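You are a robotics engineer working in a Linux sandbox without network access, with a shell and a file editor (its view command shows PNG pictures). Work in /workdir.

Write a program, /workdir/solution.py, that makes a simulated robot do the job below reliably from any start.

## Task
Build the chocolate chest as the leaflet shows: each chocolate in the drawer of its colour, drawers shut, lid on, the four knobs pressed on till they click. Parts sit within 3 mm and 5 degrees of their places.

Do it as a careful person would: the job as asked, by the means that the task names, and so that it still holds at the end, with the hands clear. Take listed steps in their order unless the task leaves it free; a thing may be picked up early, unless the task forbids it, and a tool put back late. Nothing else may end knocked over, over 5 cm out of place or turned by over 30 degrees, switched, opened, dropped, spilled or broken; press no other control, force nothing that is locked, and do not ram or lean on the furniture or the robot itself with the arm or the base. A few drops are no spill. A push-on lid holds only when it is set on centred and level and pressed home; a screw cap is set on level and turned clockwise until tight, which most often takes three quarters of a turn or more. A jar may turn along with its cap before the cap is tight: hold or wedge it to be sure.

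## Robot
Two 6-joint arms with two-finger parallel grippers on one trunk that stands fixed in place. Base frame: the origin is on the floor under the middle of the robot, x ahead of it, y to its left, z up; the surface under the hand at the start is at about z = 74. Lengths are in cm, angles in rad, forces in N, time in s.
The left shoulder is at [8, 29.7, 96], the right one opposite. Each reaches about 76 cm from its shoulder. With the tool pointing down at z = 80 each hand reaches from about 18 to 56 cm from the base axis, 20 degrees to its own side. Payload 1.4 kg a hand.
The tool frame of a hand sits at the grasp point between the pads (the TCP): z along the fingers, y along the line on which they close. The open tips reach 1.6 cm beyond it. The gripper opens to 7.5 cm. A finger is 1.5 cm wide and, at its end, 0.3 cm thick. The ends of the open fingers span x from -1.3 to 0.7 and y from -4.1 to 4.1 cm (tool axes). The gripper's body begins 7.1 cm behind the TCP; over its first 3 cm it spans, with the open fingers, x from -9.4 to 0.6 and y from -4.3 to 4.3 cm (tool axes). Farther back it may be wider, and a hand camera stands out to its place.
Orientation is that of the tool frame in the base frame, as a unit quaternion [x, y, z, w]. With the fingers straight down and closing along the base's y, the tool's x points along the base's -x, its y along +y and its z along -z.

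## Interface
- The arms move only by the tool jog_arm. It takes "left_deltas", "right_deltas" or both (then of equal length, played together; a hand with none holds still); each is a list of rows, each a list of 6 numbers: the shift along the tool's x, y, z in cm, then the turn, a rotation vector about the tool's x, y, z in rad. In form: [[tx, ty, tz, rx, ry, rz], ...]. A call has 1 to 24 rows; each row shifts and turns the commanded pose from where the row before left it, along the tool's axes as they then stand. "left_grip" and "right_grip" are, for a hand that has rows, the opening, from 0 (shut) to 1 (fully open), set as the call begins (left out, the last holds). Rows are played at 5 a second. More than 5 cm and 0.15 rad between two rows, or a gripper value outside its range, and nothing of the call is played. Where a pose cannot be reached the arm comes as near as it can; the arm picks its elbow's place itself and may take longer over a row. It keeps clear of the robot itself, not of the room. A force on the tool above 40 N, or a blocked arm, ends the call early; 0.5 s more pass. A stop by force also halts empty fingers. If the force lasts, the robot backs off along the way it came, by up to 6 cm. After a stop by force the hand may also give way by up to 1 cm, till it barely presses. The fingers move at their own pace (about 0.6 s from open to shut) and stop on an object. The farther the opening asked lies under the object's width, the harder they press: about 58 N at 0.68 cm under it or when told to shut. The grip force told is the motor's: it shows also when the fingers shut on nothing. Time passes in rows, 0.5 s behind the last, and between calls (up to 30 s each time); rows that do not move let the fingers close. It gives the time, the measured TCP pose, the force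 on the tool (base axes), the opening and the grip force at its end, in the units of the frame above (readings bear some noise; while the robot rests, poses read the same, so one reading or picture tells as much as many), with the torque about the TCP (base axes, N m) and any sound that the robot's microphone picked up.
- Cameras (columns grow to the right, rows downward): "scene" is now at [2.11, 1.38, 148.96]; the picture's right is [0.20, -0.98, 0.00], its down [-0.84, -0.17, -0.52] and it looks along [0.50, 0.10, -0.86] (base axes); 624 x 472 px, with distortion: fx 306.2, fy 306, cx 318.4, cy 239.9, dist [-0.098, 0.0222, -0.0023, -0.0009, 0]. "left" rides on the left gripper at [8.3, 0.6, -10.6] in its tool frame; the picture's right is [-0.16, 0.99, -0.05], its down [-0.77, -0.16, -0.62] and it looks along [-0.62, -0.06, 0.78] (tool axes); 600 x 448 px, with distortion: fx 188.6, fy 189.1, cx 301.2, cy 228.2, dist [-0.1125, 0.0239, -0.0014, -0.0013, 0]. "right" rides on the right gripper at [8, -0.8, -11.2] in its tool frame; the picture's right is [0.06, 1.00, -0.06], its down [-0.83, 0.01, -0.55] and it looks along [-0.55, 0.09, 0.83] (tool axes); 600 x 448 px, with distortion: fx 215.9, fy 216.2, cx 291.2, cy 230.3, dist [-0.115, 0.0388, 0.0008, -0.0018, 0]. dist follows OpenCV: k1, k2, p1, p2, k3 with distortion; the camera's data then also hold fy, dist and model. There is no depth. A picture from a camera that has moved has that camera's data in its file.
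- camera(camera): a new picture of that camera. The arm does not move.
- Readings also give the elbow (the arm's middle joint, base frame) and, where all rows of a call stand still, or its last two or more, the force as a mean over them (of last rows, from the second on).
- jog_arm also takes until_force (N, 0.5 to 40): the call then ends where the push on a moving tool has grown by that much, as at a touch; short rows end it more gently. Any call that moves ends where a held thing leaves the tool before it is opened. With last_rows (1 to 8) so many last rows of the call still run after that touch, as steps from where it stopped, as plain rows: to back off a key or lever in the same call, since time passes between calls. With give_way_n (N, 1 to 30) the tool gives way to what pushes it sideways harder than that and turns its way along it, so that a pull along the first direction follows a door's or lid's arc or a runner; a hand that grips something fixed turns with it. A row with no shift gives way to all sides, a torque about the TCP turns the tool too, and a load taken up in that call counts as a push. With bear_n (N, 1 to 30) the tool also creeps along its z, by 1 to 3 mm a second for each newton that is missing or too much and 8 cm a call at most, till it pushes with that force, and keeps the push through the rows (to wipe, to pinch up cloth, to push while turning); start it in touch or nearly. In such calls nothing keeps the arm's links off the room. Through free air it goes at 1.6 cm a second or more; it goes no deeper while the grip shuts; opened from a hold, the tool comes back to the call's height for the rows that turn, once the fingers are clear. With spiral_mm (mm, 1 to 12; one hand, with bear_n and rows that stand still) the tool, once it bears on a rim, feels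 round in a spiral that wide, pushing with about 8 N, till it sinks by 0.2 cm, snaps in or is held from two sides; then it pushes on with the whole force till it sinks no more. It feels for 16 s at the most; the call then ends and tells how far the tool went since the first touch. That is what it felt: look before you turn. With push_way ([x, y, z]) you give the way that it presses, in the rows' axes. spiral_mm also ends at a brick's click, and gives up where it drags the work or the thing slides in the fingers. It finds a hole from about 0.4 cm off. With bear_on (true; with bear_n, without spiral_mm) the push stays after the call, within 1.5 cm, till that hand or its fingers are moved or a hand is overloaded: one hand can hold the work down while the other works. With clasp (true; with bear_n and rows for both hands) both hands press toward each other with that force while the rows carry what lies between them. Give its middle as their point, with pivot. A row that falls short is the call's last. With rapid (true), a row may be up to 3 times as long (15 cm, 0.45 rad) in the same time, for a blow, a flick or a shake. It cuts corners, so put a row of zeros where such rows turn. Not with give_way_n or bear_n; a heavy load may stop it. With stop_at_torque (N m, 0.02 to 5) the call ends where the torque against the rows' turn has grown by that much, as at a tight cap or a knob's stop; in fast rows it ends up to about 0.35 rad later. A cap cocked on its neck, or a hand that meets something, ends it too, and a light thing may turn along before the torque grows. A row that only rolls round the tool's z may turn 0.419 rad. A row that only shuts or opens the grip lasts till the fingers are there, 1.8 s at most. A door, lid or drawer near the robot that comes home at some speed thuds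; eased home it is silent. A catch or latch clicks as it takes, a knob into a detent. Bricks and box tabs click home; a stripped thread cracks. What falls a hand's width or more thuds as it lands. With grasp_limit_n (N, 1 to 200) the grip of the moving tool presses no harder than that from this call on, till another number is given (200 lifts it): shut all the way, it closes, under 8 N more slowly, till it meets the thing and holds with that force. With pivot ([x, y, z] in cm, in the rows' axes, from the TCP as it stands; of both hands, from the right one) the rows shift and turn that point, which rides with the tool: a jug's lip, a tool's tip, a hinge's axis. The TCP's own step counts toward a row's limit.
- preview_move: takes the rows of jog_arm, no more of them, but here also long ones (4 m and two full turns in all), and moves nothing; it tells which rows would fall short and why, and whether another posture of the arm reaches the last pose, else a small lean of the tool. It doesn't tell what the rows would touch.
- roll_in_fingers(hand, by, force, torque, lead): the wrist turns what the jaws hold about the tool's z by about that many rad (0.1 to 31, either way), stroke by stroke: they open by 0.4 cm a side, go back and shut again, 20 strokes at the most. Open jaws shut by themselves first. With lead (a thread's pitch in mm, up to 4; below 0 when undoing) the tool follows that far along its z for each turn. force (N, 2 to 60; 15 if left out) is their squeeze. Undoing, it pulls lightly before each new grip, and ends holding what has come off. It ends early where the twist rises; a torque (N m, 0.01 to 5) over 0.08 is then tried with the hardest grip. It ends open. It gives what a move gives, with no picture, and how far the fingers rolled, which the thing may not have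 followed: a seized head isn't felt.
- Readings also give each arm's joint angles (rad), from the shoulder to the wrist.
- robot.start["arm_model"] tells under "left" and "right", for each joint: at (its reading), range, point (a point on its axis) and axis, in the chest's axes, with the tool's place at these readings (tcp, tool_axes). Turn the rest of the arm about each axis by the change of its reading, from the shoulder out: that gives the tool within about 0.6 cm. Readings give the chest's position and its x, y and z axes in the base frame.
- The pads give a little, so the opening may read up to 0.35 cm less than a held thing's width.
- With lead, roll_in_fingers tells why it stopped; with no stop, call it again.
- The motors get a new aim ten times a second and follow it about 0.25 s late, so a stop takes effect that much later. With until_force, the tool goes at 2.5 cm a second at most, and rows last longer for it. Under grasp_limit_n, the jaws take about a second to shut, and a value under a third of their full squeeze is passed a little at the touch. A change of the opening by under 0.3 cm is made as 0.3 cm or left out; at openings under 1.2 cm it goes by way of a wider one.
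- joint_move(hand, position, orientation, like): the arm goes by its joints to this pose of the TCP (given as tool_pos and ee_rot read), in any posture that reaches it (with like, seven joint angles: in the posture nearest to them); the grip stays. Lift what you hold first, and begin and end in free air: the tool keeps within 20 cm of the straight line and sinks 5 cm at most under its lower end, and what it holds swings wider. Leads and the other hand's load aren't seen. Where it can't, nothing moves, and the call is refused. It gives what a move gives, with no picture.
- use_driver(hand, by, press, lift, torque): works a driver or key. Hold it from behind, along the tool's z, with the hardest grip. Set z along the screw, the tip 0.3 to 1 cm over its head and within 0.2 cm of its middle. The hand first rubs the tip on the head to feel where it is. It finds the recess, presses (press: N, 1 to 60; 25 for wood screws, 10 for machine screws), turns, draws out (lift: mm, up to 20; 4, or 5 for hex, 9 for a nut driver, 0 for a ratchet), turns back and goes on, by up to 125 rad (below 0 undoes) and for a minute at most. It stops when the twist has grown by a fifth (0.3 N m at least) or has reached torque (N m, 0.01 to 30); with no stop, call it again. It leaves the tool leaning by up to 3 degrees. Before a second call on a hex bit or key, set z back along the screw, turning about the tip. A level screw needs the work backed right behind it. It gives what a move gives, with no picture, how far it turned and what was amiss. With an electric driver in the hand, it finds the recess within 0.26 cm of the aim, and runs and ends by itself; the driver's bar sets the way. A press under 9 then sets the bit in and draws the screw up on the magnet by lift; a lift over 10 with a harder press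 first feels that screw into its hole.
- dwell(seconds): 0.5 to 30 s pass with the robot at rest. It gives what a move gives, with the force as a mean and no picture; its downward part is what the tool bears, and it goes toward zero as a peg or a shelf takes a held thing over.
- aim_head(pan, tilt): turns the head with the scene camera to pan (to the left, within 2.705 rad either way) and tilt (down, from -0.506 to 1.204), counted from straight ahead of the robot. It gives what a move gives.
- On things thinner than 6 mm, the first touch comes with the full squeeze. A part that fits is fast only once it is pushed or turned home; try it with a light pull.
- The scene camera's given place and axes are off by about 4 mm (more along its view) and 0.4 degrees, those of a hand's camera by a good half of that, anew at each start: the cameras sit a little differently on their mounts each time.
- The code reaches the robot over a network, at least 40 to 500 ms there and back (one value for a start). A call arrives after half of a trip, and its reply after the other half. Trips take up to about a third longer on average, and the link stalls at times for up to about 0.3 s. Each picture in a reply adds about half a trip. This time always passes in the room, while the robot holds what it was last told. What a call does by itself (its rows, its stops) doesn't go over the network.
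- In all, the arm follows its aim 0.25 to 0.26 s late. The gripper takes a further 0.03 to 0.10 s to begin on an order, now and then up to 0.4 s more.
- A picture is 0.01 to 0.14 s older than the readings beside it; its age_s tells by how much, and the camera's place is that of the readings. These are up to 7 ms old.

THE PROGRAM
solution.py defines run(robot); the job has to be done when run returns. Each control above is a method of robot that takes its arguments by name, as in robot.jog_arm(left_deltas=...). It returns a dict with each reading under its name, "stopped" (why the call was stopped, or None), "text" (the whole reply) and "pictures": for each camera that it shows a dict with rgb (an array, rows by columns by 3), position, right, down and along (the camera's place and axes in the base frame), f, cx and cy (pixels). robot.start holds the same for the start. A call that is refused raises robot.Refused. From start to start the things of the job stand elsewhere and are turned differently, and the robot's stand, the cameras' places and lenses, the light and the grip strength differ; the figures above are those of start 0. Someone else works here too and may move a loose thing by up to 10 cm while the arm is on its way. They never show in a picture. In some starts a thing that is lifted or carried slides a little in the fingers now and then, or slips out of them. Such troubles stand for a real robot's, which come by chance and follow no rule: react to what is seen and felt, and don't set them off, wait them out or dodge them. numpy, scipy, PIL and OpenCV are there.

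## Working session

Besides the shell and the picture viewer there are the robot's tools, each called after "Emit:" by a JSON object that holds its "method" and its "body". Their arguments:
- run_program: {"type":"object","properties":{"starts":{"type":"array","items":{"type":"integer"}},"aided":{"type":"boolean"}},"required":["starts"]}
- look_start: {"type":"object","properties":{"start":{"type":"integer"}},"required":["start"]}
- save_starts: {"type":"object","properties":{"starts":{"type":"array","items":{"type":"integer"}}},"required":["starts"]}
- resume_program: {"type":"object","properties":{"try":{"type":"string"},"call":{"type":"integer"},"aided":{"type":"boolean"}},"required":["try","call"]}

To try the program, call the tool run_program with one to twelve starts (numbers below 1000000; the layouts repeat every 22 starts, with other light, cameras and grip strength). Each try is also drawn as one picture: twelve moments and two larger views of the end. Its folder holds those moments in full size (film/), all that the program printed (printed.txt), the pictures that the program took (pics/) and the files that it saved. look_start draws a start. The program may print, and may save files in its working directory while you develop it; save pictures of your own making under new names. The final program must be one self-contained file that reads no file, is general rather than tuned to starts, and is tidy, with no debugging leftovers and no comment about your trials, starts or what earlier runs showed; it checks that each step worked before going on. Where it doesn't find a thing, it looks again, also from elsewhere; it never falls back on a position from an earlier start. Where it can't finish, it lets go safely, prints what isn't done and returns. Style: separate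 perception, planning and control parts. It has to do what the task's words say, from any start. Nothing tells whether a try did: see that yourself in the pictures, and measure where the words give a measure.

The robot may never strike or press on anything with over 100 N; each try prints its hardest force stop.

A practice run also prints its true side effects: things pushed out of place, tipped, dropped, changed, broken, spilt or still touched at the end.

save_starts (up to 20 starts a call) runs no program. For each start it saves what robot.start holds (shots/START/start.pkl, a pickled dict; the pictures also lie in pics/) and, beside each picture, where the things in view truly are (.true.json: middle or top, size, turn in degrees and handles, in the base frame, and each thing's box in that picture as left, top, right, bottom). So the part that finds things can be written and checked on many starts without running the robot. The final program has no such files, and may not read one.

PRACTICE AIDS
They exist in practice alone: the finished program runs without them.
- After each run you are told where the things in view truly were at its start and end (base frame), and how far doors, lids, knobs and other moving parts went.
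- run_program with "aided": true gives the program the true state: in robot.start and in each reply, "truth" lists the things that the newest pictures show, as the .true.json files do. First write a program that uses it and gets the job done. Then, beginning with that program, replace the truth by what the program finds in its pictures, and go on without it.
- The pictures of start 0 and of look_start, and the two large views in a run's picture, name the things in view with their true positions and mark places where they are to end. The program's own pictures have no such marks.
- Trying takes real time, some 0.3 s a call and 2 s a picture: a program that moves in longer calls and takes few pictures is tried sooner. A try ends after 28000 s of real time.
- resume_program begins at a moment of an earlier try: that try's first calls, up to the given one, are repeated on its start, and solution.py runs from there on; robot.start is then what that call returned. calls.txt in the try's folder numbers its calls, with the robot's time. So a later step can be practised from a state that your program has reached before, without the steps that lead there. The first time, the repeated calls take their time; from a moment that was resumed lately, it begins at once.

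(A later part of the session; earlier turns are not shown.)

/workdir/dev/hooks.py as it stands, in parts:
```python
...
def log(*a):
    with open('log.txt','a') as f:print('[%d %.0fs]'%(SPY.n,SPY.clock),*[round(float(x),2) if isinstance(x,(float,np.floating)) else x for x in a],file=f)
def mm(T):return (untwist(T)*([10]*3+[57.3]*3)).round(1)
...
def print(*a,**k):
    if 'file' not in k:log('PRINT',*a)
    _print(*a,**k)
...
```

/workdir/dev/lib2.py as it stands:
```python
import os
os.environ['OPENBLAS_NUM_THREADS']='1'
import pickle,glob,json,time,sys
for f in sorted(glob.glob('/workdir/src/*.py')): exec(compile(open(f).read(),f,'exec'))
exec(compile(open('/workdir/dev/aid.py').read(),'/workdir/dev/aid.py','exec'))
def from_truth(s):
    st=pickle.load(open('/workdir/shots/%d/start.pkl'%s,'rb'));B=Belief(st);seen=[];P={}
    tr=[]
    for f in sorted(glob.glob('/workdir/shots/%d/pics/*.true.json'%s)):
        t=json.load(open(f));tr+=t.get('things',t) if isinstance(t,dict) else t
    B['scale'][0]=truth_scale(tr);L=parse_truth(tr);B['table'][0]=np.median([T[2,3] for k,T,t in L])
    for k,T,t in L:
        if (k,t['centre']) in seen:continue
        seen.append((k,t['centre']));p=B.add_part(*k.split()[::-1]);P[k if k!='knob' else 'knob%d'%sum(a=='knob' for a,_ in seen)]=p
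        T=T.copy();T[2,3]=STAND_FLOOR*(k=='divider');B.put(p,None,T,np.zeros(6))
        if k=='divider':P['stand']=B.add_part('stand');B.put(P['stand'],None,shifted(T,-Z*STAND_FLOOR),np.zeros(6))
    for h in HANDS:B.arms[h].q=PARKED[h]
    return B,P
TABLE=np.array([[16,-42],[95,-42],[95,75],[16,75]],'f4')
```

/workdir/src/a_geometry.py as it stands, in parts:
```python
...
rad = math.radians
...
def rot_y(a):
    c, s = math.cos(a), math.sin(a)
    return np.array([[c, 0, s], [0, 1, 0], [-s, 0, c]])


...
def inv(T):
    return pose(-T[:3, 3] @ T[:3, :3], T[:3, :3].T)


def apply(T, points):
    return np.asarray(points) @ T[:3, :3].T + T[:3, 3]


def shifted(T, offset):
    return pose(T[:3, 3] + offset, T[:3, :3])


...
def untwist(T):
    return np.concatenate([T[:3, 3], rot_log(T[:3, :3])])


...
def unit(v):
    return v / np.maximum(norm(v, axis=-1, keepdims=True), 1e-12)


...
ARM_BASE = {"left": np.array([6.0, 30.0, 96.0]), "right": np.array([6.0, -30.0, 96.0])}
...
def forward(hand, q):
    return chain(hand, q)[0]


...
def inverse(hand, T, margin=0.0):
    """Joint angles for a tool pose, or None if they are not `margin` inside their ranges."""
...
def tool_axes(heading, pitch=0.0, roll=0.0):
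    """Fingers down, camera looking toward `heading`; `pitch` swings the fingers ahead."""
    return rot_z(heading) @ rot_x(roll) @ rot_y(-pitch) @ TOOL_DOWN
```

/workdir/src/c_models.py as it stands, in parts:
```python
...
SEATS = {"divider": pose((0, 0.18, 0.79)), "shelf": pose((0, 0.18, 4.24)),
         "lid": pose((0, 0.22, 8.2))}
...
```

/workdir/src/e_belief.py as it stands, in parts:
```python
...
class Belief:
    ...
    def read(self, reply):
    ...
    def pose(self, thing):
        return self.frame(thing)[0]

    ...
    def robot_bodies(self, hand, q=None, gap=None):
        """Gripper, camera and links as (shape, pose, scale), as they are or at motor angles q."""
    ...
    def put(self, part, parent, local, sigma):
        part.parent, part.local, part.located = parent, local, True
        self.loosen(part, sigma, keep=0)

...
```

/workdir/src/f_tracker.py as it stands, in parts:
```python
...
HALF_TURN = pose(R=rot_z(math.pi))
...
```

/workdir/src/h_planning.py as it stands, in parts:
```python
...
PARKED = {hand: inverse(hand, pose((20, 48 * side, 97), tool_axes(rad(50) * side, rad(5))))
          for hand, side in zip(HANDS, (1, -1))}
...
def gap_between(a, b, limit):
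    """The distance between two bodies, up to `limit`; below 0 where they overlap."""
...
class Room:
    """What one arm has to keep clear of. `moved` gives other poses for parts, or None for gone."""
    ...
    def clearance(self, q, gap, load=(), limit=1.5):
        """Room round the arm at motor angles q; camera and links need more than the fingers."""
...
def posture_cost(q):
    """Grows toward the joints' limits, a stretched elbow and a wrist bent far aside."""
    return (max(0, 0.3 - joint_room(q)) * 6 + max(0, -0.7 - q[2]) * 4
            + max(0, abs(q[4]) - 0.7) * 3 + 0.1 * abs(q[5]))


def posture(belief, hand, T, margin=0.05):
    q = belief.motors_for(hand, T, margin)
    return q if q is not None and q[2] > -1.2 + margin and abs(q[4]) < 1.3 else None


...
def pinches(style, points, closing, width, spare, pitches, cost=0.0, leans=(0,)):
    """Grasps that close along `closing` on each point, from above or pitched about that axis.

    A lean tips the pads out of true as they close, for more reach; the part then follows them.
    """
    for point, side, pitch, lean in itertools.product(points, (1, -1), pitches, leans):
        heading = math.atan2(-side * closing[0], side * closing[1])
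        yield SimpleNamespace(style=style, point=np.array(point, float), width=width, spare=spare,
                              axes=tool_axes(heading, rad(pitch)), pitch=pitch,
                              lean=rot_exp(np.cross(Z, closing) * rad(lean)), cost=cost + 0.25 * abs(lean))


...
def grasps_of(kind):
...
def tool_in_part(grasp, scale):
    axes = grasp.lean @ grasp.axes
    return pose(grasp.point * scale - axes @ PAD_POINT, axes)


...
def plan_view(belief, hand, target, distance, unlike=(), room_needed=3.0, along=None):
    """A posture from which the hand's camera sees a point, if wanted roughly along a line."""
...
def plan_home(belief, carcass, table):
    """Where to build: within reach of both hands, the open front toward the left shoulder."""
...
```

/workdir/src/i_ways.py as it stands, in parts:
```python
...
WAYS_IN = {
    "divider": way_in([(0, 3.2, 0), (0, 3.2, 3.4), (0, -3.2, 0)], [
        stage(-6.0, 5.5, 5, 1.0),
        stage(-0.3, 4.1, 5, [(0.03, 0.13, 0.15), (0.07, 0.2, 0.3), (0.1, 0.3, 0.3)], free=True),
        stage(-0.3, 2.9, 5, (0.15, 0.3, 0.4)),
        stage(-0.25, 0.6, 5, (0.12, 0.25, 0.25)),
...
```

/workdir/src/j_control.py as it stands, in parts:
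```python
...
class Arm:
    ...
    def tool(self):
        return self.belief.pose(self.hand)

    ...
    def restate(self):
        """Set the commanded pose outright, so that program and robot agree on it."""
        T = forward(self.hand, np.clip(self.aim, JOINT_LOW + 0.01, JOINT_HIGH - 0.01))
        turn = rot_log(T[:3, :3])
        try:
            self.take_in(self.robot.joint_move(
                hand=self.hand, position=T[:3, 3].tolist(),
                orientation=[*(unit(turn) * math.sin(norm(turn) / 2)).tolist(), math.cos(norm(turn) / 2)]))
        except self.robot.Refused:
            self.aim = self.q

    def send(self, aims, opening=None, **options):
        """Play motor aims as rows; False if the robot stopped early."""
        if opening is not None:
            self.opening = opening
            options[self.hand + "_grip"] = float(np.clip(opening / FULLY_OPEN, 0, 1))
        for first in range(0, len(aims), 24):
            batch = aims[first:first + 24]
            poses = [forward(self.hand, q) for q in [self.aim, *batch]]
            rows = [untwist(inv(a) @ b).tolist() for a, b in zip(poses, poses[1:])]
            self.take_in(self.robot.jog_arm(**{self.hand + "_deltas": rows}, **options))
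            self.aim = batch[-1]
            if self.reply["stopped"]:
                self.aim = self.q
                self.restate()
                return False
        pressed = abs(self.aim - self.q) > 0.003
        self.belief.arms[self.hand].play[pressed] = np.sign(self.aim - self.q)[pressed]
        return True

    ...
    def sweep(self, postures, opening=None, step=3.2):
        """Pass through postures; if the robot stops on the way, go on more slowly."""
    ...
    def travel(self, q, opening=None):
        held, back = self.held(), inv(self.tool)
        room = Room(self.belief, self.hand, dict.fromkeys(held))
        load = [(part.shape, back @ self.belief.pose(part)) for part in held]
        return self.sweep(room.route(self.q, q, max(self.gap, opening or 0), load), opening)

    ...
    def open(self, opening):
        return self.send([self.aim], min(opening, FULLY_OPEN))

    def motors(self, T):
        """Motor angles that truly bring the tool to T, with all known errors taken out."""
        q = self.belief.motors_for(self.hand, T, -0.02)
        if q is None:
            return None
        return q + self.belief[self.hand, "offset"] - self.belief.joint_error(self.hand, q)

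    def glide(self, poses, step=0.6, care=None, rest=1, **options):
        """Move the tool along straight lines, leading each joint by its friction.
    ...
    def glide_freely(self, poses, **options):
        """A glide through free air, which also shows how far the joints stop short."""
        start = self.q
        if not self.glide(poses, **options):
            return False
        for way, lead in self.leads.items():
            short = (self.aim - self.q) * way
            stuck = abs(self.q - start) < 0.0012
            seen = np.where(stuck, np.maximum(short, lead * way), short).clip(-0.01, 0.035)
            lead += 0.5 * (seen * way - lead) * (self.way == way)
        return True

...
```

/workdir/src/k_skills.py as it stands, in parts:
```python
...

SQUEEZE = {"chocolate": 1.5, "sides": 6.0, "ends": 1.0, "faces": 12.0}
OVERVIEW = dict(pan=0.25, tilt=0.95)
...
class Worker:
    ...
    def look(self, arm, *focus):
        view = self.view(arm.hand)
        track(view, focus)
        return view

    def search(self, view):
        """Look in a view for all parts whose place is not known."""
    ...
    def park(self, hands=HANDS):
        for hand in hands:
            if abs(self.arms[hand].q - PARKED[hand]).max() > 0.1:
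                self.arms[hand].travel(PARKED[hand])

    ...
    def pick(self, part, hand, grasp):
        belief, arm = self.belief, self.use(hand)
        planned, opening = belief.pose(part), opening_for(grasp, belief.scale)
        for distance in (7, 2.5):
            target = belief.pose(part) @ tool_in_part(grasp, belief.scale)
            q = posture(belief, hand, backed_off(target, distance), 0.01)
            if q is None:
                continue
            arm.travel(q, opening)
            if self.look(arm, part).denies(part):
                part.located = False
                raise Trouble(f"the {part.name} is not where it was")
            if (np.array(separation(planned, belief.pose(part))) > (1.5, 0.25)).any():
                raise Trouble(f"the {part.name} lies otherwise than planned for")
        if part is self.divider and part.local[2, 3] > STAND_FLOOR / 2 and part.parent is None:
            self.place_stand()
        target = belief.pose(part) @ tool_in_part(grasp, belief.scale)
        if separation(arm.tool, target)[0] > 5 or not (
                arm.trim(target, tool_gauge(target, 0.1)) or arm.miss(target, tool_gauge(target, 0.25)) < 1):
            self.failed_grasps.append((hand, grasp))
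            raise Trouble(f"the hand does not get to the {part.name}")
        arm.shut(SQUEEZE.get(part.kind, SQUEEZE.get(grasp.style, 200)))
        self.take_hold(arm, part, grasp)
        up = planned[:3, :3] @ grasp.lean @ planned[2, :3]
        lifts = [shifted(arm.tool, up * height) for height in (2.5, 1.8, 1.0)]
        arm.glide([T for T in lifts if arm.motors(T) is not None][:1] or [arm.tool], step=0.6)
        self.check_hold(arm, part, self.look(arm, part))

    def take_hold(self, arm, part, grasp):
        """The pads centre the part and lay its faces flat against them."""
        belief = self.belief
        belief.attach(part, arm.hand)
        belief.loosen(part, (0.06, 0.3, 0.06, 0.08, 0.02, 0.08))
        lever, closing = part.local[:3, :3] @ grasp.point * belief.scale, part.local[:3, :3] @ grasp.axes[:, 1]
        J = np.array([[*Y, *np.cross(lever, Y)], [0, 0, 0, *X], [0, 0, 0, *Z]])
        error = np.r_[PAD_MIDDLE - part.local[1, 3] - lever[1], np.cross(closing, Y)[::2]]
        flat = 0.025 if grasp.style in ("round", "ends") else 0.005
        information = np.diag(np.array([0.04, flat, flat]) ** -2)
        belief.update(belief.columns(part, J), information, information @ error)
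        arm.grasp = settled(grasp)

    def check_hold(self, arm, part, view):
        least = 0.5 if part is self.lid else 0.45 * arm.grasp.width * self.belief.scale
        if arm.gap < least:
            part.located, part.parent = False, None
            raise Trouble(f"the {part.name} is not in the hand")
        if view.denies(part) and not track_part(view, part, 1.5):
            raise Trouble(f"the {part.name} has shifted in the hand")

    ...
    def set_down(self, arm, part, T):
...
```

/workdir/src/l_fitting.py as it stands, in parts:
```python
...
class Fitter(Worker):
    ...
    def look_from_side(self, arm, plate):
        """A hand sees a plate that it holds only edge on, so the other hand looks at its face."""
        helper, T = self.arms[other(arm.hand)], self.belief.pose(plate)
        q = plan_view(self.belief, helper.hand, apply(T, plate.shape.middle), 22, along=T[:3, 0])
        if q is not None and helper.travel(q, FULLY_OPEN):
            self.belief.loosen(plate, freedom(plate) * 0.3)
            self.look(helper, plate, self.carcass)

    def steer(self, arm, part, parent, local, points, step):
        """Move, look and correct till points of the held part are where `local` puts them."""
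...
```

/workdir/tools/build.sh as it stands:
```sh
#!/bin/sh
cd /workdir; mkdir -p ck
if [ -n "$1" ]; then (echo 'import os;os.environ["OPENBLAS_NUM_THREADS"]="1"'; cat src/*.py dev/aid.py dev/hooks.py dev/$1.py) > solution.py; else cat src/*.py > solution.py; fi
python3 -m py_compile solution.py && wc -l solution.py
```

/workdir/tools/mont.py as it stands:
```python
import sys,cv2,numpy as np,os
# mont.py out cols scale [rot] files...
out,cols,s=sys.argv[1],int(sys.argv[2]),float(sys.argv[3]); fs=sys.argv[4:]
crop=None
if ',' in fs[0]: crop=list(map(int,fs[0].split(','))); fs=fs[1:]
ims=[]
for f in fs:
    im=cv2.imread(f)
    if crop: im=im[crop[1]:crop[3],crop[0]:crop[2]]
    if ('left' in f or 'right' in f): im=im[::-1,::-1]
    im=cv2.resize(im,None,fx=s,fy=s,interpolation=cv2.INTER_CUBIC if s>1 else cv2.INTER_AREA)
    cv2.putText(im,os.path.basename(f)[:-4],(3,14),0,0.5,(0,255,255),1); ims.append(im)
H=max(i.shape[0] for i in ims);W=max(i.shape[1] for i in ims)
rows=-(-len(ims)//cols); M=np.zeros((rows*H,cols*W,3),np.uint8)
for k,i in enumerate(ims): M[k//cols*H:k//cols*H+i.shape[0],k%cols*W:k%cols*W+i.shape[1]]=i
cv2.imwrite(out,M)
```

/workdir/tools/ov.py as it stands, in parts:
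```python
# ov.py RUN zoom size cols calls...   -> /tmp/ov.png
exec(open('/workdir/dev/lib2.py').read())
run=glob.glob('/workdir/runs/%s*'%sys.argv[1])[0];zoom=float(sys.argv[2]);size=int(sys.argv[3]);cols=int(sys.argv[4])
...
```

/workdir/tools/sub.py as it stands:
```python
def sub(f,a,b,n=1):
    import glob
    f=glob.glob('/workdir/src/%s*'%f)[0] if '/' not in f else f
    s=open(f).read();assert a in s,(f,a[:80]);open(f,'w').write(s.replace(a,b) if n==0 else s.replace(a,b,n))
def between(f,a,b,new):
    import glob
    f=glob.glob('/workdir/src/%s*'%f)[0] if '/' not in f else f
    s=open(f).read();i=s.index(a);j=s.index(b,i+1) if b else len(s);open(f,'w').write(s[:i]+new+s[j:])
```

View /tmp/ov.png

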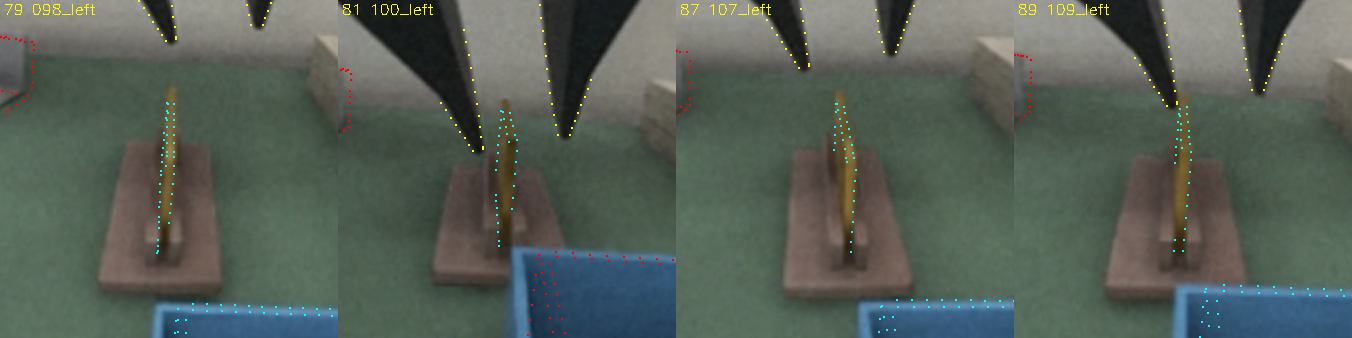

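```bash
cd /workdir && python3 - <<'E'
exec(open('/workdir/tools/sub.py').read())
sub('h','cost + 0.25 * abs(lean)','cost + 0.45 * abs(lean)')
sub('k','"faces": 12.0','"faces": 6.0')
between('k','        up = planned[:3, :3] @ grasp.lean','    def take_hold','''        self.lift(arm, planned[:3, :3] @ grasp.lean @ planned[2, :3])
        self.check_hold(arm, part, self.look(arm, part))

    def lift(self, arm, up):
        """Raise the hand; if the part sticks, pull harder by aiming higher."""
        start = arm.tool
        for height in (2.5, 3.5, 4.5, 6.0):
            reachable = [T for k in (1, 0.7, 0.4) if arm.motors(T := shifted(start, up * height * k)) is not None]
            arm.glide(reachable[:1] or [start])
            if arm.tool[2, 3] > start[2, 3] + 1.0:
                break

''')
sub('j','''        if not self.glide(poses, **options):
            return False
''','''        if not self.glide(poses, **options):
            return False
        if abs(self.aim - self.q).max() > 0.06:
            self.relax()
            return False
''')
sub('j','''                self.aim = self.q
                self.restate()
                return False
''','''                self.relax()
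                return False
''')
sub('j','''    def send(self''','''    def relax(self):
        """Drop what is left of the last command, and with it any push."""
        self.aim = self.q
        self.restate()

    def send(self''')
sub('l','apply(T, plate.shape.middle), 22, along=T[:3, 0])','T[:3, 3] + Z, 22, along=T[:3, 0])')
sub('l','''            self.look(helper, plate, self.carcass)
''','''            self.look(helper, plate, self.carcass)
        self.park([helper.hand])
''')
exec(open('/workdir/dev/lib2.py').read())
B,P=from_truth(0);home=plan_home(B,P['carcass'],TABLE);P['carcass'].local=shifted(home,-Z*B.table);d=P['divider']
for pitch in (20,42):
  g=[g for g in grasps_of('divider') if g.pitch==pitch and g.point[1]==-2.3 and g.axes[0,1]<0 and g.cost==0][0]
  T=home@SEATS['divider']@WAYS_IN['divider'].stages[0].offset
  B.arms['left'].q=posture(B,'left',T@tool_in_part(g,1));B.arms['left'].gap=0.3;B.put(d,'left',inv(tool_in_part(g,1)),np.zeros(6))
  target=T[:3,3]+Z;room=Room(B,'right');mount=B.mounts['right'];az=math.atan2(*(target-ARM_BASE['right'])[1::-1])
  for turn,p,slant in itertools.product((-25,0,25),(0,20,40),(8,22)):
    R=tool_axes(az+rad(turn),rad(p));sight=R@rot_y(-rad(slant))@Z
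    q=posture(B,'right',pose(target-sight*22-R@mount[:3,3],R),0.1)
    if turn==0:print(pitch,turn,p,slant,None if q is None else (q,round(posture_cost(q),1),round(room.clearance(q,7.5,limit=6),1),round(abs(sight@T[:3,0]),2)))
  print(plan_view(B,'right',target,22,along=T[:3,0]))
E
```

```text
20 0 0 8 None
20 0 0 22 (array([ 0.98,  0.83, -0.61, -0.21,  0.01, -0.02]), np.float64(0.7), np.float64(-4.5), np.float64(0.37))
20 0 20 8 (array([ 0.98,  0.48, -0.15, -0.68,  0.  , -0.02]), np.float64(0.0), np.float64(-3.8), np.float64(0.46))
20 0 20 22 (array([ 0.98,  0.34,  0.18, -0.86,  0.  , -0.03]), np.float64(0.0), np.float64(-4.4), np.float64(0.66))
20 0 40 8 (array([ 0.98,  0.06,  0.52, -1.28, -0.01, -0.03]), np.float64(0.0), np.float64(-4.8), np.float64(0.73))
20 0 40 22 (array([ 0.99,  0.02,  0.76, -1.47, -0.01, -0.03]), np.float64(0.0), np.float64(-1.5), np.float64(0.87))
None
42 0 0 8 None
42 0 0 22 (array([ 0.98,  0.83, -0.61, -0.21,  0.01, -0.02]), np.float64(0.7), np.float64(-3.6), np.float64(0.37))
42 0 20 8 (array([ 0.98,  0.48, -0.15, -0.68,  0.  , -0.02]), np.float64(0.0), np.float64(-3.1), np.float64(0.46))
42 0 20 22 (array([ 0.98,  0.34,  0.18, -0.86,  0.  , -0.03]), np.float64(0.0), np.float64(-3.1), np.float64(0.66))
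42 0 40 8 (array([ 0.98,  0.06,  0.52, -1.28, -0.01, -0.03]), np.float64(0.0), np.float64(-1.7), np.float64(0.73))
42 0 40 22 (array([ 0.99,  0.02,  0.76, -1.47, -0.01, -0.03]), np.float64(0.0), np.float64(-0.4), np.float64(0.87))
[ 0.54  0.75 -0.34 -0.32  0.34 -1.31]
```

```bash
cd /workdir && python3 - <<'E'
exec(open('/workdir/tools/sub.py').read())
sub('l','T[:3, 3] + Z, 22, along','T[:3, 3] + Z, 29, along')
exec(open('/workdir/dev/lib2.py').read())
for s in (0,1,2,3,5,8):
 B,P=from_truth(s);home=plan_home(B,P['carcass'],TABLE);P['carcass'].local=shifted(home,-Z*B.table);d=P['divider']
 for pitch in (20,42):
  g=[g for g in grasps_of('divider') if g.pitch==pitch and g.point[1]==-1.2 and g.axes[0,1]<0 and g.cost==0][0]
  T=home@SEATS['divider']@WAYS_IN['divider'].stages[0].offset
  B.arms['left'].q=posture(B,'left',T@tool_in_part(g,1));B.arms['left'].gap=0.3;B.put(d,'left',inv(tool_in_part(g,1)),np.zeros(6))
  q=plan_view(B,'right',T[:3,3]+Z,29,along=T[:3,0]);print(s,home[:2,3],pitch,q,None if q is None else Room(B,'right').clearance(q,7.5,limit=8))
E
tools/build.sh x3
```

```text
0 [34.48  0.51] 20 [ 0.49  0.2   0.36 -0.74  0.68  1.27] 2.945083449441107
0 [34.48  0.51] 42 [ 0.55 -0.31  0.88 -1.32  0.66  0.57] 4.744560880381856
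1 [33.09  1.95] 20 [ 0.59 -0.28  0.86 -1.32  0.67  0.58] 3.185181757635639
1 [33.09  1.95] 42 [ 0.59 -0.28  0.86 -1.32  0.67  0.58] 4.854722071797528
2 [34.48  0.51] 20 [ 0.49  0.19  0.39 -0.76  0.68  1.27] 1.820434009054676
2 [34.48  0.51] 42 [ 0.56 -0.32  0.91 -1.35  0.66  0.56] 4.216843531688378
3 [32.35 -1.41] 20 [ 0.6  -0.26  0.79 -1.05  0.49  0.68] 3.4582369901243624
3 [32.35 -1.41] 42 [ 0.6  -0.26  0.79 -1.05  0.49  0.68] 4.026375421301846
5 [34.48  0.51] 20 [ 0.49  0.18  0.34 -0.71  0.68  1.27] 1.8063444398133657
5 [34.48  0.51] 42 [ 0.55 -0.33  0.87 -1.29  0.66  0.57] 4.714382285655837
8 [30.1  -3.17] 20 [ 0.61 -0.35  0.84 -1.01  0.49  0.68] 2.845356969777285
8 [30.1  -3.17] 42 [ 0.61 -0.35  0.84 -1.01  0.49  0.68] 2.845356969777285
2376 solution.py
```

Emit:
{"method": "resume_program", "body": {"try": "010_start0", "call": 75}}

```text
start 0: the program ran to its end; ended at 296 s after 111 calls; force stops 0; side effects: purple drawer is still touched; picture: runs/018_start0/film.png
truly, at the start (base frame, cm): chest carcass middle [50.6, 8.3, 78.6], turned 124.0 degrees; gold divider middle [64.2, 48.1, 76.4], turned -6.0 degrees; white shelf insert middle [51.2, 55.6, 75.9], turned -113.0 degrees; gold bow lid middle [52.1, -21.5, 75.6], turned 166.0 degrees; red paper drawer middle [64.4, 26.1, 75.7], turned -115.0 degrees; red foil chocolate middle [63.4, -7.0, 75.2], turned -81.0 degrees; purple paper drawer middle [51.9, 42.6, 75.7], turned 68.0 degrees; purple foil chocolate middle [58.6, 21.2, 75.2], turned -68.0 degrees; green paper drawer middle [49.4, 22.2, 75.7], turned -105.0 degrees; green foil chocolate middle [31.7, 33.2, 75.2], turned 94.0 degrees; blue paper drawer middle [66.4, 36.7, 75.7], turned 83.0 degrees; blue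 foil chocolate middle [63.3, 7.7, 75.2], turned 151.0 degrees; gold drawer knob middle [38.7, 13.2, 75.0], turned 74.0 degrees; gold drawer knob middle [69.9, 19.5, 75.0], turned -83.0 degrees; gold drawer knob middle [51.7, 28.5, 75.0], turned -90.0 degrees; gold drawer knob middle [31.8, -1.9, 75.0], turned -34.0 degrees
truly, at the end (base frame, cm): chest carcass middle [35.1, -1.2, 78.6], turned -133.0 degrees; white shelf insert middle [51.2, 55.6, 75.9], turned -113.0 degrees; gold bow lid middle [52.1, -21.5, 75.6], turned 166.0 degrees; red paper drawer middle [64.4, 26.1, 75.7], turned -115.0 degrees; red foil chocolate middle [63.4, -7.0, 75.2], turned -81.0 degrees; purple paper drawer middle [27.1, 1.1, 80.2], turned -132.0 degrees; purple foil chocolate middle [58.6, 21.2, 75.2], turned -68.0 degrees; green paper drawer middle [49.4, 22.2, 75.7], turned -105.0 degrees; blue paper drawer middle [66.4, 36.7, 75.7], turned 83.0 degrees; blue foil chocolate middle [63.3, 7.7, 75.2], turned 151.0 degrees; gold drawer knob middle [38.7, 13.2, 75.0], turned 74.0 degrees; gold drawer knob middle [69.9, 19.5, 75.0], turned -83.0 degrees; gold drawer knob middle [51.7, 28.5, 75.0], turned -90.0 degrees; gold drawer knob middle [37.8, 22.0, 75.0], turned -34.0 degrees; large white cake slice middle [42.9, -62.3, 76.9], turned -96.0 degrees; large pink cake slice middle [42.0, -71.3, 76.9], turned -96.0 degrees
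ck divider 135
the chest is not where it was
cpu 8 calls 186
```

```bash
cd /workdir && grep -v "look \|glide" runs/018_start0/log.txt | cut -c1-170 | head -70
```

```text
[75 130s] RESTORED /workdir/ck/130.3_36.72.pkl home 0.05
[75 130s] PICK divider left faces [0.  2.3 2.7] 42 14 at [64. 48.] 174
[86 147s] gap 0.32 of 0.28 4.7 force [ 0.12 -0.02  0.37]
[103 177s] STEER divider [-0.3  4.1] True [-0. -1. -1.] [-0.5 -1.  -0.8] F [ 0.  0. -0.]
[105 179s] STEER divider [-0.3  2.9] True [ 0.8 -1.6  1.1] [-1.5 -1.5  1.2] F [-0.  1.  0.]
[109 183s] STEER divider [-0.25  0.6 ] True [ 0.7 -1.3  0.1] [ 0.6 -1.3  0.2] F [0. 0. 1.]
[113 186s] STEER divider [0.1 0.5] False [-0.1 -4.1 -1.6] [-0.5 -4.1 -2.1] F [0. 1. 1.]
[123 206s] STEER divider [-0.3  4.1] True [-0.   0.3  0.6] [0.4 0.4 0.8] F [-0. -1.  0.]
[125 208s] STEER divider [-0.3  2.9] True [0.4 1.1 1.5] [0.5 1.2 1.8] F [-0.  0.  2.]
[127 211s] STEER divider [-0.25  0.6 ] True [-0.1 -1.5 -0.9] [-0.3 -1.5 -1.3] F [0. 1. 0.]
[129 213s] STEER divider [0.1 0.5] True [ 0.1 -2.9 -2.1] [-0.1 -2.9 -1.9] F [-0. -0.  1.]
[131 214s] STEER divider [ 0.1 -0.2] True [ 0.2 -0.7  1.8] [-0.3 -0.7  1.2] F [1. 1. 1.]
[134 217s] INSERTED divider [  0.3   0.    0.2   0.4  -0.1 179.7]
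[135 219s] CHECKPOINT divider
[135 219s] PICK purple drawer left sides [ 0.  -2.5  1.7] 15 0 at [52. 43.] 68
[146 236s] gap 5.29 of 5.28 5.1 force [-0.45 -0.28 -0.22]
[148 237s] SETDOWN purple drawer [44. 38.] 0
[158 250s] PICK purple drawer left sides [ 0.  -2.5  1.7] 42 0 at [44. 38.] 0
[171 272s] gap 5.25 of 5.28 9.4 force [ 0.41 -0.09 -0.12]
[186 296s] PRINT the chest is not where it was
```

```bash
cd /workdir && awk -F'[[ ]' '($2>=82 && $2<=90) || ($2>=110 && $2<=113) || $2>=171' runs/018_start0/log.txt | cut -c1-200; python3 tools/ov.py 018 1.5 300 3 $(grep "look r" runs/018_start0/log.txt | sed 's/\[\([0-9]*\).*/\1/' | tail -1) 123 134 $(grep "look" runs/018_start0/log.txt | sed 's/\[\([0-9]*\).*/\1/' | tail -3)
```

```text
[82 142s]   glide l True left [-4.  -0.7 -3.3 -0.1 -0.8 -0.2] aim-q [  3  -5  26 -30   0 -12] way [ 1  0  1 -1  0 -1] dq [ -1  12  -9   0 -13  -3] q2 -0.81
[83 143s]   glide l True left [-3.5 -4.5 -3.6  0.7 -0.5 -0.5] aim-q [  1  14   6 -13  -5   1] way [ 0  1  0 -1 -1  0] dq [-1  9 -4 11 -4  1] q2 -0.81
[84 144s]   glide l True left [-0.8 -1.6 -0.6  0.5 -0.4  1.2] aim-q [  0  13   0   0   1 -10] way [ 0  1  0  0  0 -1] dq [ 0  1 -5 15 -4 27] q2 -0.81
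[85 145s]   glide l True left [ 0.8  1.3 -0.1  0.  -0.3  0.2] aim-q [  0   4 -16  21   1   8] way [0 0 0 1 0 1] dq [ -1   8 -21  14  -4   2] q2 -0.80
[86 147s] gap 0.32 of 0.28 4.7 force [ 0.12 -0.02  0.37]
[87 149s]   glide l True left [11.3 -1.  10.7  1.   0.1 -0.6] aim-q [ -1 -38  -5  76  24  -1] way [ 0 -1  1  1  1  0] dq [  0 -20 -22  62   4  -3] q2 -0.72
[88 151s]   glide l True left [10.1 -2.5  9.   1.  -0.  -1.1] aim-q [ -1 -40  -8  60  26  -8] way [ 0 -1  0  1  1  0] dq [  1 -19 -16  54   2 -11] q2 -0.71
[89 151s] look l [ 0.2 -1.4  0.4  0.2  0.1 -0.1] 2 | divider unseen
[110 184s]   glide l True left [ 3.7  2.  -2.2 -0.3  0.2 -0. ] aim-q [ -4  14   1 -17   8   0] way [ 0  1  1 -1  1  0] dq [  0   3 -17   8  -3   0] q2 0.92
[111 184s] look l [-1.1  0.  -0.1  0.  -0.2 -0.2] 4 | divider unseen | carcass 1 0.88 0.93 0.92 [-0.   0.2  0.   0.   0.   0.1]
[112 186s]   glide l True left [ 2.7  0.4 -0.1  0.1 -0.5 -0.1] aim-q [  0   6   1 -26   1  -1] way [ 0  1  0 -1  0  0] dq [  2  -8 -17  33   1  -1] q2 0.92
[113 186s] look l [-0.2 -0.   0.1  0.   0.  -0. ] 4 | divider unseen | carcass 1 0.81 0.93 0.92 [0.1 2.8 0.  0.  0.  0.3]
[113 186s] STEER divider [0.1 0.5] False [-0.1 -4.1 -1.6] [-0.5 -4.1 -2.1] F [0. 1. 1.]
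[171 272s] gap 5.25 of 5.28 9.4 force [ 0.41 -0.09 -0.12]
[172 274s]   glide l True left [-1.4  0.3 -1.4  0.5  0.1  0. ] aim-q [  1 -14  -8   3   1  -4] way [ 0 -1  0  1  0 -1] dq [  2  13 -12  11  -1   8] q2 0.11
[173 274s] look l [ 0.4  0.1 -2.3  0.  -0.3  0. ] 5 | purple drawer 1 0.83 0.95 1.00 [-0.1  1.7  0.7 -0.3  0.1  0. ]
[177 284s] look l [-0.1  0.2  0.2 -0.1  0.1 -0.1] 5 | purple drawer 1 0.85 0.97 1.00 [-0.1  1.7  1.6  3.7  0.   0. ] | carcass 1 0.81 0.93 0.83 [0. 0. 0. 0. 0. 0.]
[178 288s]   glide l True left [-63.   -8.  -31.9   0.5  -0.4  -0. ] aim-q [  10  170  187 -337   -1  -10] way [ 1  1  1 -1 -1 -1] dq [   2  157  186 -333    6   -2] q2 0.80
[180 288s] look l [-0.2  0.3 -0.1 -0.  -0.2 -0.1] 5 | purple drawer 1 0.96 0.98 1.00 [ 0.2 14.3  8.2 18.4 -0.1 -0. ] | carcass 1 0.70 0.95 0.78 [0. 0. 0. 0. 0. 0.]
[181 291s]   glide l True left [-14.4  -4.4  -6.2   0.9  -1.8  -0.8] aim-q [ 7 31  7 -1  4 -3] way [ 1  1 -1  1 -1  1] dq [ -1  17  25 -11   9 -12] q2 0.65
[182 292s]   glide l True left [-13.1  -3.7  -5.9   0.7  -1.3  -0.6] aim-q [  2  38  23  -6  17 -17] way [ 0  1  1  0  1 -1] dq [  0  14  29 -17   6 -10] q2 0.65
[183 294s]   glide l True left [-12.2  -3.1  -5.3   0.6  -0.9  -0.5] aim-q [  0  43  32  -6  22 -20] way [ 0  1  1  0  1 -1] dq [ -2   9  32 -24   6  -8] q2 0.64
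[184 295s]   glide l True left [-14.9  -3.4  -7.4   0.8  -2.3  -0.7] aim-q [  0  24  62 -33  25 -25] way [ 0  0  1 -1  1 -1] dq [-2 26 16  1  7 -8] q2 0.66
[186 296s] look l [0. 0. 0. 0. 0. 0.] 0 | purple drawer 0 0.47 0.69 0.97 [0. 0. 0. 0. 0. 0.] | carcass 0 0.63 0.39 0.41 [0. 0. 0. 0. 0. 0.]
[186 296s] PRINT the chest is not where it was
```

View /tmp/ov.png

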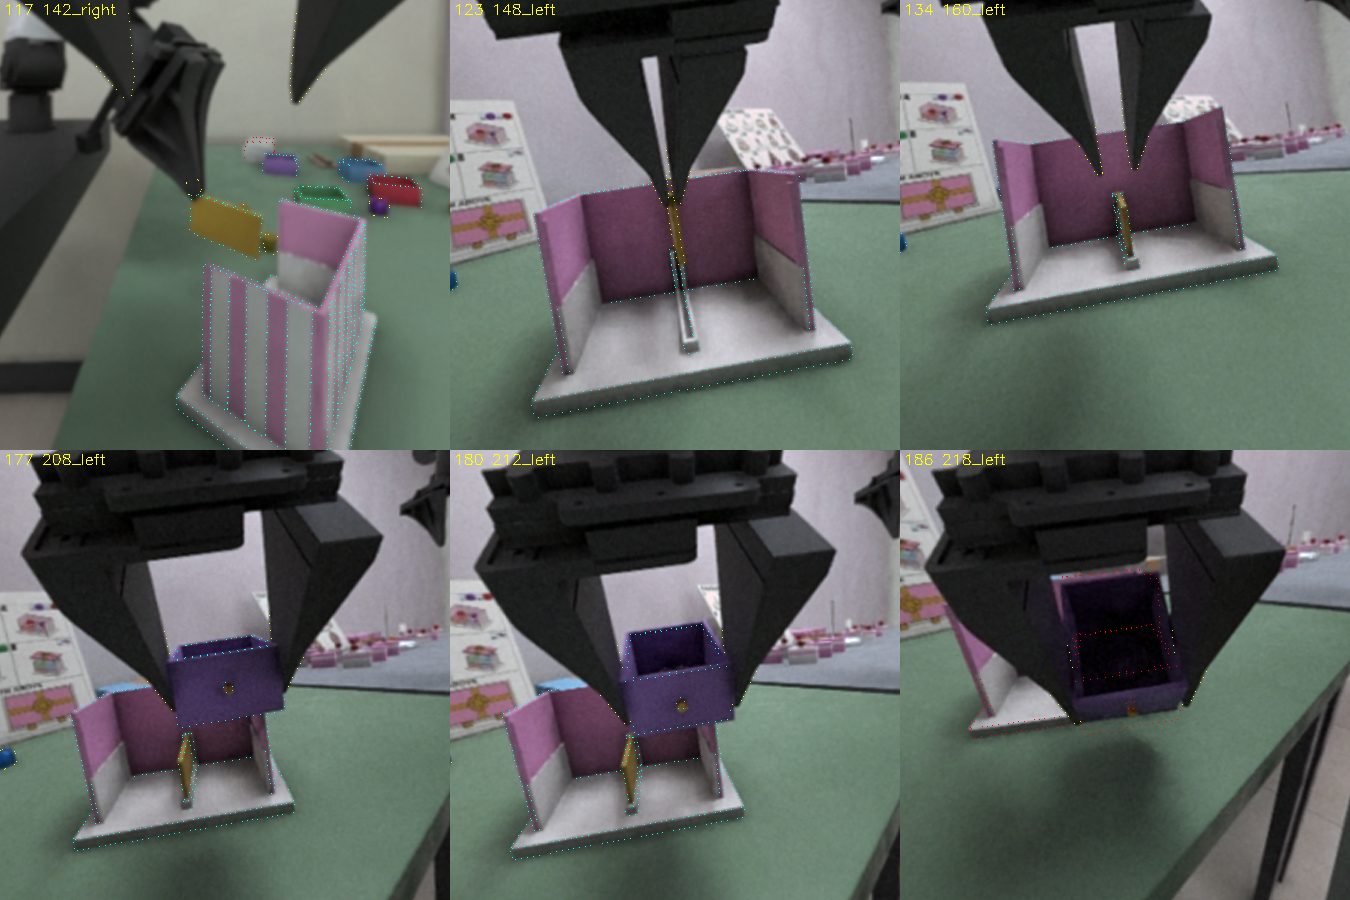

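```bash
cd /workdir && ls runs/018_start0/film; awk -F'[[ ]' '($2>=135 && $2<=171)' runs/018_start0/log.txt | grep look | cut -c1-140; sed -n 173,180p runs/018_start0/calls.txt; python3 tools/mont.py /tmp/m.png 3 1.6 130,170,410,420 $(ls runs/018_start0/film/*.png | head -12 | tail -3)
```

```text
00_129s.png
01_136s.png
02_153s.png
03_165s.png
04_174s.png
05_196s.png
06_207s.png
07_230s.png
08_243s.png
09_257s.png
10_288s.png
11_296s.png
[139 226s] look l [-0.6 -0.8  0.5  0.  -0.3 -0.3] 4 | purple drawer 1 0.96 0.99 1.00 [ 0.6 -1.   0.   0.   0.  -0.4]
[141 228s] look l [-1.5 -0.3  0.9  0.1 -0.4 -0.2] 4 | purple drawer 1 0.93 0.98 1.00 [ 0.3 -0.2  0.   0.   0.   0.1]
[148 237s] look l [-1.3 -0.   0.9  0.1 -0.1 -0.2] 5 | purple drawer 1 0.96 0.98 1.00 [-0.5  0.4  0.2 -0.  -0.1  0.2]
[150 241s] look l [ 1.6  0.2  2.  -0.3 -0.   0.5] 6 | purple drawer 1 0.92 0.98 1.00 [ 0.  -0.2 -0.2  0.  -0.   0. ]
[158 250s] look l [-0.1 -0.2  1.1 -0.3  0.1  0.3] 6 | purple drawer 1 0.96 0.98 1.00 [ 0.8 -1.   0.   0.   0.   0.1]
[163 260s] look l [-0.6  0.1 -2.7  0.3 -0.2 -0.4] 4 | purple drawer 1 0.83 0.97 1.00 [0.2 0.1 0.  0.  0.  0.2]
[167 265s] look l [ 0.2 -0.1 -2.1  0.1 -0.2 -0.1] 4 | purple drawer 1 0.83 0.95 1.00 [0.  0.1 0.  0.  0.  0. ]
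173 274.0 s camera
174 276.8 s jog_arm
175 281.5 s jog_arm
176 284.3 s jog_arm
177 284.4 s camera
178 287.5 s jog_arm
179 288.4 s joint_move
180 288.6 s camera
```

View /tmp/m.png

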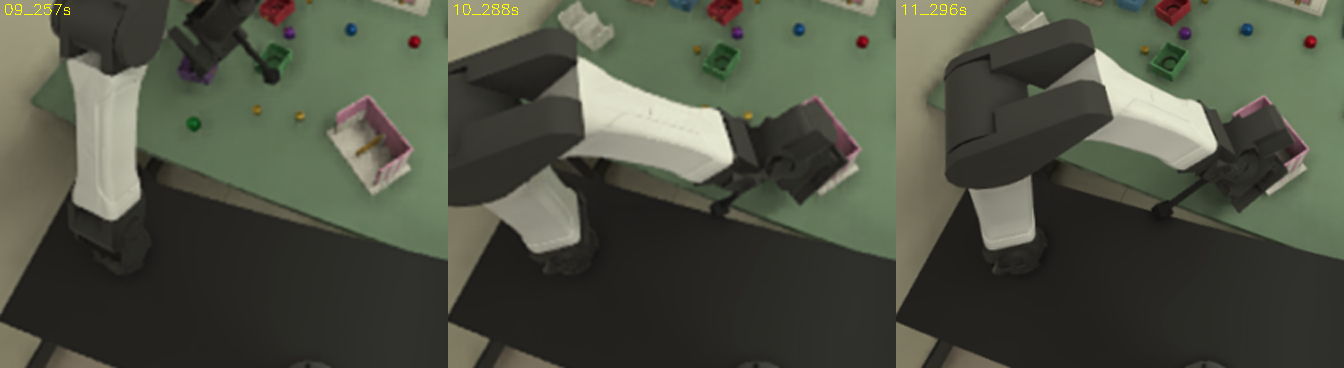

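```bash
cd /workdir && cat > dev/x5.py <<'E'
def experiment(job,name):
    B=job.belief;p=job.drawers['green'];arm=job.arms['left']
    for y,z,pitch,sq in ((-2.5,1.7,42,6),(-2.5,1.7,30,6),(-1.9,1.5,30,6),(-2.5,1.7,30,14),(-2.5,1.7,42,14)):
        g=[g for g in pinches('sides',[(0,y,z)],X,5.33,2.0,(pitch,)) if g.axes[0,1]<0][0];SQUEEZE['sides']=sq
        if B.pose(p)[0,1]<0:p.local=p.local@HALF_TURN;p.facing=10
        T=B.pose(p);job.pick(p,'left',g);L=p.local.copy();t=arm.tool
        for k in range(3):
            arm.sweep([posture(B,'left',shifted(t,d)) for d in ((0,0,4),(-2,5,6),(0,0,4),(0,0,0))])
            job.look(arm,p);log('CREEP',mm(inv(L)@p.local),arm.gap,arm.reply['left_grasp_force'])
        job.set_down(arm,p,T)
    for z in (84,92):
      T=pose((40,14,z+3),tool_axes(rad(-25),rad(42)));arm.travel(inverse('left',T))
      d=T[:3,:3].T@np.array([-1.0,0,0])
      r=job.robot.r.preview_move(left_deltas=[[*d,0,0,0]]*20);log('PREVIEW cam',(T@B.mounts['left'])[:3,3],r['text'][:900])
E
tools/build.sh x5
```

```text
2372 solution.py
```

Emit:
{"method": "resume_program", "body": {"try": "018_start0", "call": 135}}

```text
start 0: the program ran to its end; ended at 413 s after 174 calls; force stops 0; side effects: none; picture: runs/019_start0/film.png
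truly, at the start (base frame, cm): chest carcass middle [50.6, 8.3, 78.6], turned 124.0 degrees; gold divider middle [64.2, 48.1, 76.4], turned -6.0 degrees; white shelf insert middle [51.2, 55.6, 75.9], turned -113.0 degrees; gold bow lid middle [52.1, -21.5, 75.6], turned 166.0 degrees; red paper drawer middle [64.4, 26.1, 75.7], turned -115.0 degrees; red foil chocolate middle [63.4, -7.0, 75.2], turned -81.0 degrees; purple paper drawer middle [51.9, 42.6, 75.7], turned 68.0 degrees; purple foil chocolate middle [58.6, 21.2, 75.2], turned -68.0 degrees; green paper drawer middle [49.4, 22.2, 75.7], turned -105.0 degrees; green foil chocolate middle [31.7, 33.2, 75.2], turned 94.0 degrees; blue paper drawer middle [66.4, 36.7, 75.7], turned 83.0 degrees; blue foil chocolate middle [63.3, 7.7, 75.2], turned 151.0 degrees; gold drawer knob middle [38.7, 13.2, 75.0], turned 74.0 degrees; gold drawer knob middle [69.9, 19.5, 75.0], turned -83.0 degrees; gold drawer knob middle [51.7, 28.5, 75.0], turned -90.0 degrees; gold drawer knob middle [31.8, -1.9, 75.0], turned -34.0 degrees
truly, at the end (base frame, cm): chest carcass middle [35.1, -1.2, 78.6], turned -133.0 degrees; gold divider middle [35.2, -1.4, 76.6], turned -132.0 degrees; white shelf insert middle [51.2, 55.6, 75.9], turned -113.0 degrees; gold bow lid middle [52.1, -21.5, 75.6], turned 166.0 degrees; red paper drawer middle [64.4, 26.1, 75.7], turned -115.0 degrees; red foil chocolate middle [63.4, -7.0, 75.2], turned -81.0 degrees; purple paper drawer middle [51.9, 42.6, 75.7], turned 68.0 degrees; green paper drawer middle [50.0, 22.0, 75.7], turned -100.0 degrees; green foil chocolate middle [31.7, 33.2, 75.2], turned 94.0 degrees; blue paper drawer middle [66.4, 36.7, 75.7], turned 83.0 degrees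; blue foil chocolate middle [63.3, 7.7, 75.2], turned 151.0 degrees; gold drawer knob middle [38.7, 13.2, 75.0], turned 74.0 degrees; gold drawer knob middle [69.9, 19.5, 75.0], turned -83.0 degrees; gold drawer knob middle [51.7, 28.5, 75.0], turned -90.0 degrees; gold drawer knob middle [37.8, 22.0, 75.0], turned -34.0 degrees; large white cake slice middle [42.9, -62.3, 76.9], turned -96.0 degrees
cpu 11 calls 307
```

```bash
cd /workdir && grep -v "look \|glide" runs/019_start0/log.txt | cut -c1-700 | head -70
```

```text
[135 219s] RESTORED /workdir/ck/218.7_32.06.pkl divider 0.05
[135 219s] PICK green drawer left sides [ 0.  -2.5  1.7] 42 0 at [50. 23.] -105
[146 234s] gap 5.25 of 5.28 8.6 force [-0.18 -0.11  0.39]
[153 241s] CREEP [ 0.   0.1 -0.   0.  -0.   0. ] 5.25 8.8
[158 246s] CREEP [ 0.   0.2 -0.1  0.1 -0.1  0.1] 5.25 8.7
[163 251s] CREEP [ 0.   0.2 -0.1  0.1 -0.1  0.1] 5.25 8.8
[163 251s] SETDOWN green drawer [50. 23.] -105
[170 259s] PICK green drawer left sides [ 0.  -2.5  1.7] 30 0 at [50. 22.] -104
[179 271s] gap 5.27 of 5.28 7.3 force [-0.36 -0.15 -0.06]
[186 278s] CREEP [ 0.   0.3 -0.2  0.1  0.   0. ] 5.27 7.4
[191 283s] CREEP [ 0.   0.4 -0.2  0.1  0.1  0.1] 5.27 7.3
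[196 288s] CREEP [ 0.   0.5 -0.3  0.1  0.1  0.1] 5.27 7.2
[196 288s] SETDOWN green drawer [50. 22.] -104
[203 296s] PICK green drawer left sides [ 0.  -1.9  1.5] 30 0 at [51. 22.] -104
[214 309s] gap 5.29 of 5.28 6.9 force [-0.47 -0.14  0.05]
[221 316s] CREEP [ 0.   0.2 -0.1 -0.   0.1  0. ] 5.29 7.1
[226 322s] CREEP [-0.   0.4 -0.2 -0.   0.1  0.1] 5.29 7.0
[231 327s] CREEP [ 0.   0.5 -0.3 -0.   0.2  0.1] 5.29 6.7
[231 327s] SETDOWN green drawer [51. 22.] -104
[238 335s] PICK green drawer left sides [ 0.  -2.5  1.7] 30 0 at [50. 22.] -103
[245 344s] gap 5.25 of 5.28 13.1 force [ 0.13 -0.07  0.18]
[252 351s] CREEP [-0.   0.2 -0.1  0.   0.1  0.1] 5.25 12.7
[257 356s] CREEP [-0.1  0.4 -0.2  0.1  0.1  0.1] 5.25 12.7
[262 362s] CREEP [-0.1  0.5 -0.2  0.1  0.2  0.2] 5.25 12.5
[262 362s] SETDOWN green drawer [50. 22.] -103
[269 369s] PICK green drawer left sides [ 0.  -2.5  1.7] 42 0 at [50. 23.] -102
[278 381s] gap 5.25 of 5.28 14.1 force [-0.25 -0.01  0.55]
[285 388s] CREEP [-0.   0.1 -0.   0.   0.1  0.1] 5.25 14.3
[290 393s] CREEP [-0.   0.2 -0.   0.1  0.2  0.1] 5.25 14.6
[295 398s] CREEP [-0.1  0.3 -0.   0.1  0.3  0.1] 5.25 15.0
[295 398s] SETDOWN green drawer [50. 23.] -102
[306 411s] PREVIEW cam [28.26 20.09 89.32] left hand would fall short: row 20 (row 20: the arm would meet the robot's body; short by 1.1 cm and 0.0 rad; no clear posture reaches the last pose from here; it does with the tool turned by [-0.052, 0.227, -0.122] rad about the base axes)
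[307 413s] PREVIEW cam [28.26 20.09 97.32] every row is in reach
```

```bash
cd /workdir && cat > dev/x6.py <<'E'
import re
def experiment(job,name):
    B=job.belief;arm=job.arms['left'];r=job.arms['right'];M=B.mounts['left']
    r.sweep([PARKED['right']])
    def probe(a,poses):
        P=[forward(a.hand,a.aim)]+poses
        t=job.robot.r.preview_move(**{a.hand+'_deltas':[untwist(inv(u)@v).tolist() for u,v in zip(P,P[1:])]})['text']
        m=re.search(r'short: rows? (\d+)',t);return (int(m.group(1))-1,re.search(r'\(row \d+: ([^;]*)',t).group(1)) if m else (None,t[:40])
    R=tool_axes(rad(-45),rad(42));cam=lambda p:pose(np.array(p)-R@M[:3,3],R)
    arm.sweep([inverse('left',cam((24,10,98)))])
    for x in (13,15,17,19):
        pts=[(x,12,92-k*0.7) for k in range(24)];i,t=probe(arm,[cam(p) for p in pts]);log('down',x,i is not None and pts[i],t)
    for z in (77,79,81,83,85,87):
        pts=[(22-k*0.5,12,z) for k in range(24)];i,t=probe(arm,[cam(p) for p in pts]);log('back',z,i is not None and pts[i],t)
    arm.sweep([inverse('left',pose((36,5,95),tool_axes(rad(-40),rad(45))))],1.7)
    for head,pitch,d,aim in ((45,0,(0.5,-0.6,0.6),(39,2,102)),(45,30,(0.5,-0.6,0.6),(39,2,102)),(45,30,(0,-1,0),(39,2,102)),(-40,0,(0.5,-0.6,0.6),(39,2,102)),(90,20,(0.5,-0.6,0),(39,2,102)),(130,30,(0.3,-0.6,0),(39,2,102))):
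        R=tool_axes(rad(head),rad(pitch));P=[pose(aim+unit(np.array(d))*(17-k),R) for k in range(24)]
        P=[T for T in P if inverse('right',T,0.05) is not None]
        if not P:log('none',head);continue
        i,t=probe(r,P)
        if i is None:log(head,pitch,t);continue
        bs=B.robot_bodies('right',inverse('right',P[i]),7.5);ls=B.robot_bodies('left')
        G=np.array([[gap_between(a,b,12) for b in ls] for a in bs]);log(head,pitch,i,P[i][:3,3],t,G.min(),np.unravel_index(G.argmin(),G.shape),np.sort(G.ravel())[:3])
E
tools/build.sh x6
```

```text
2381 solution.py
```

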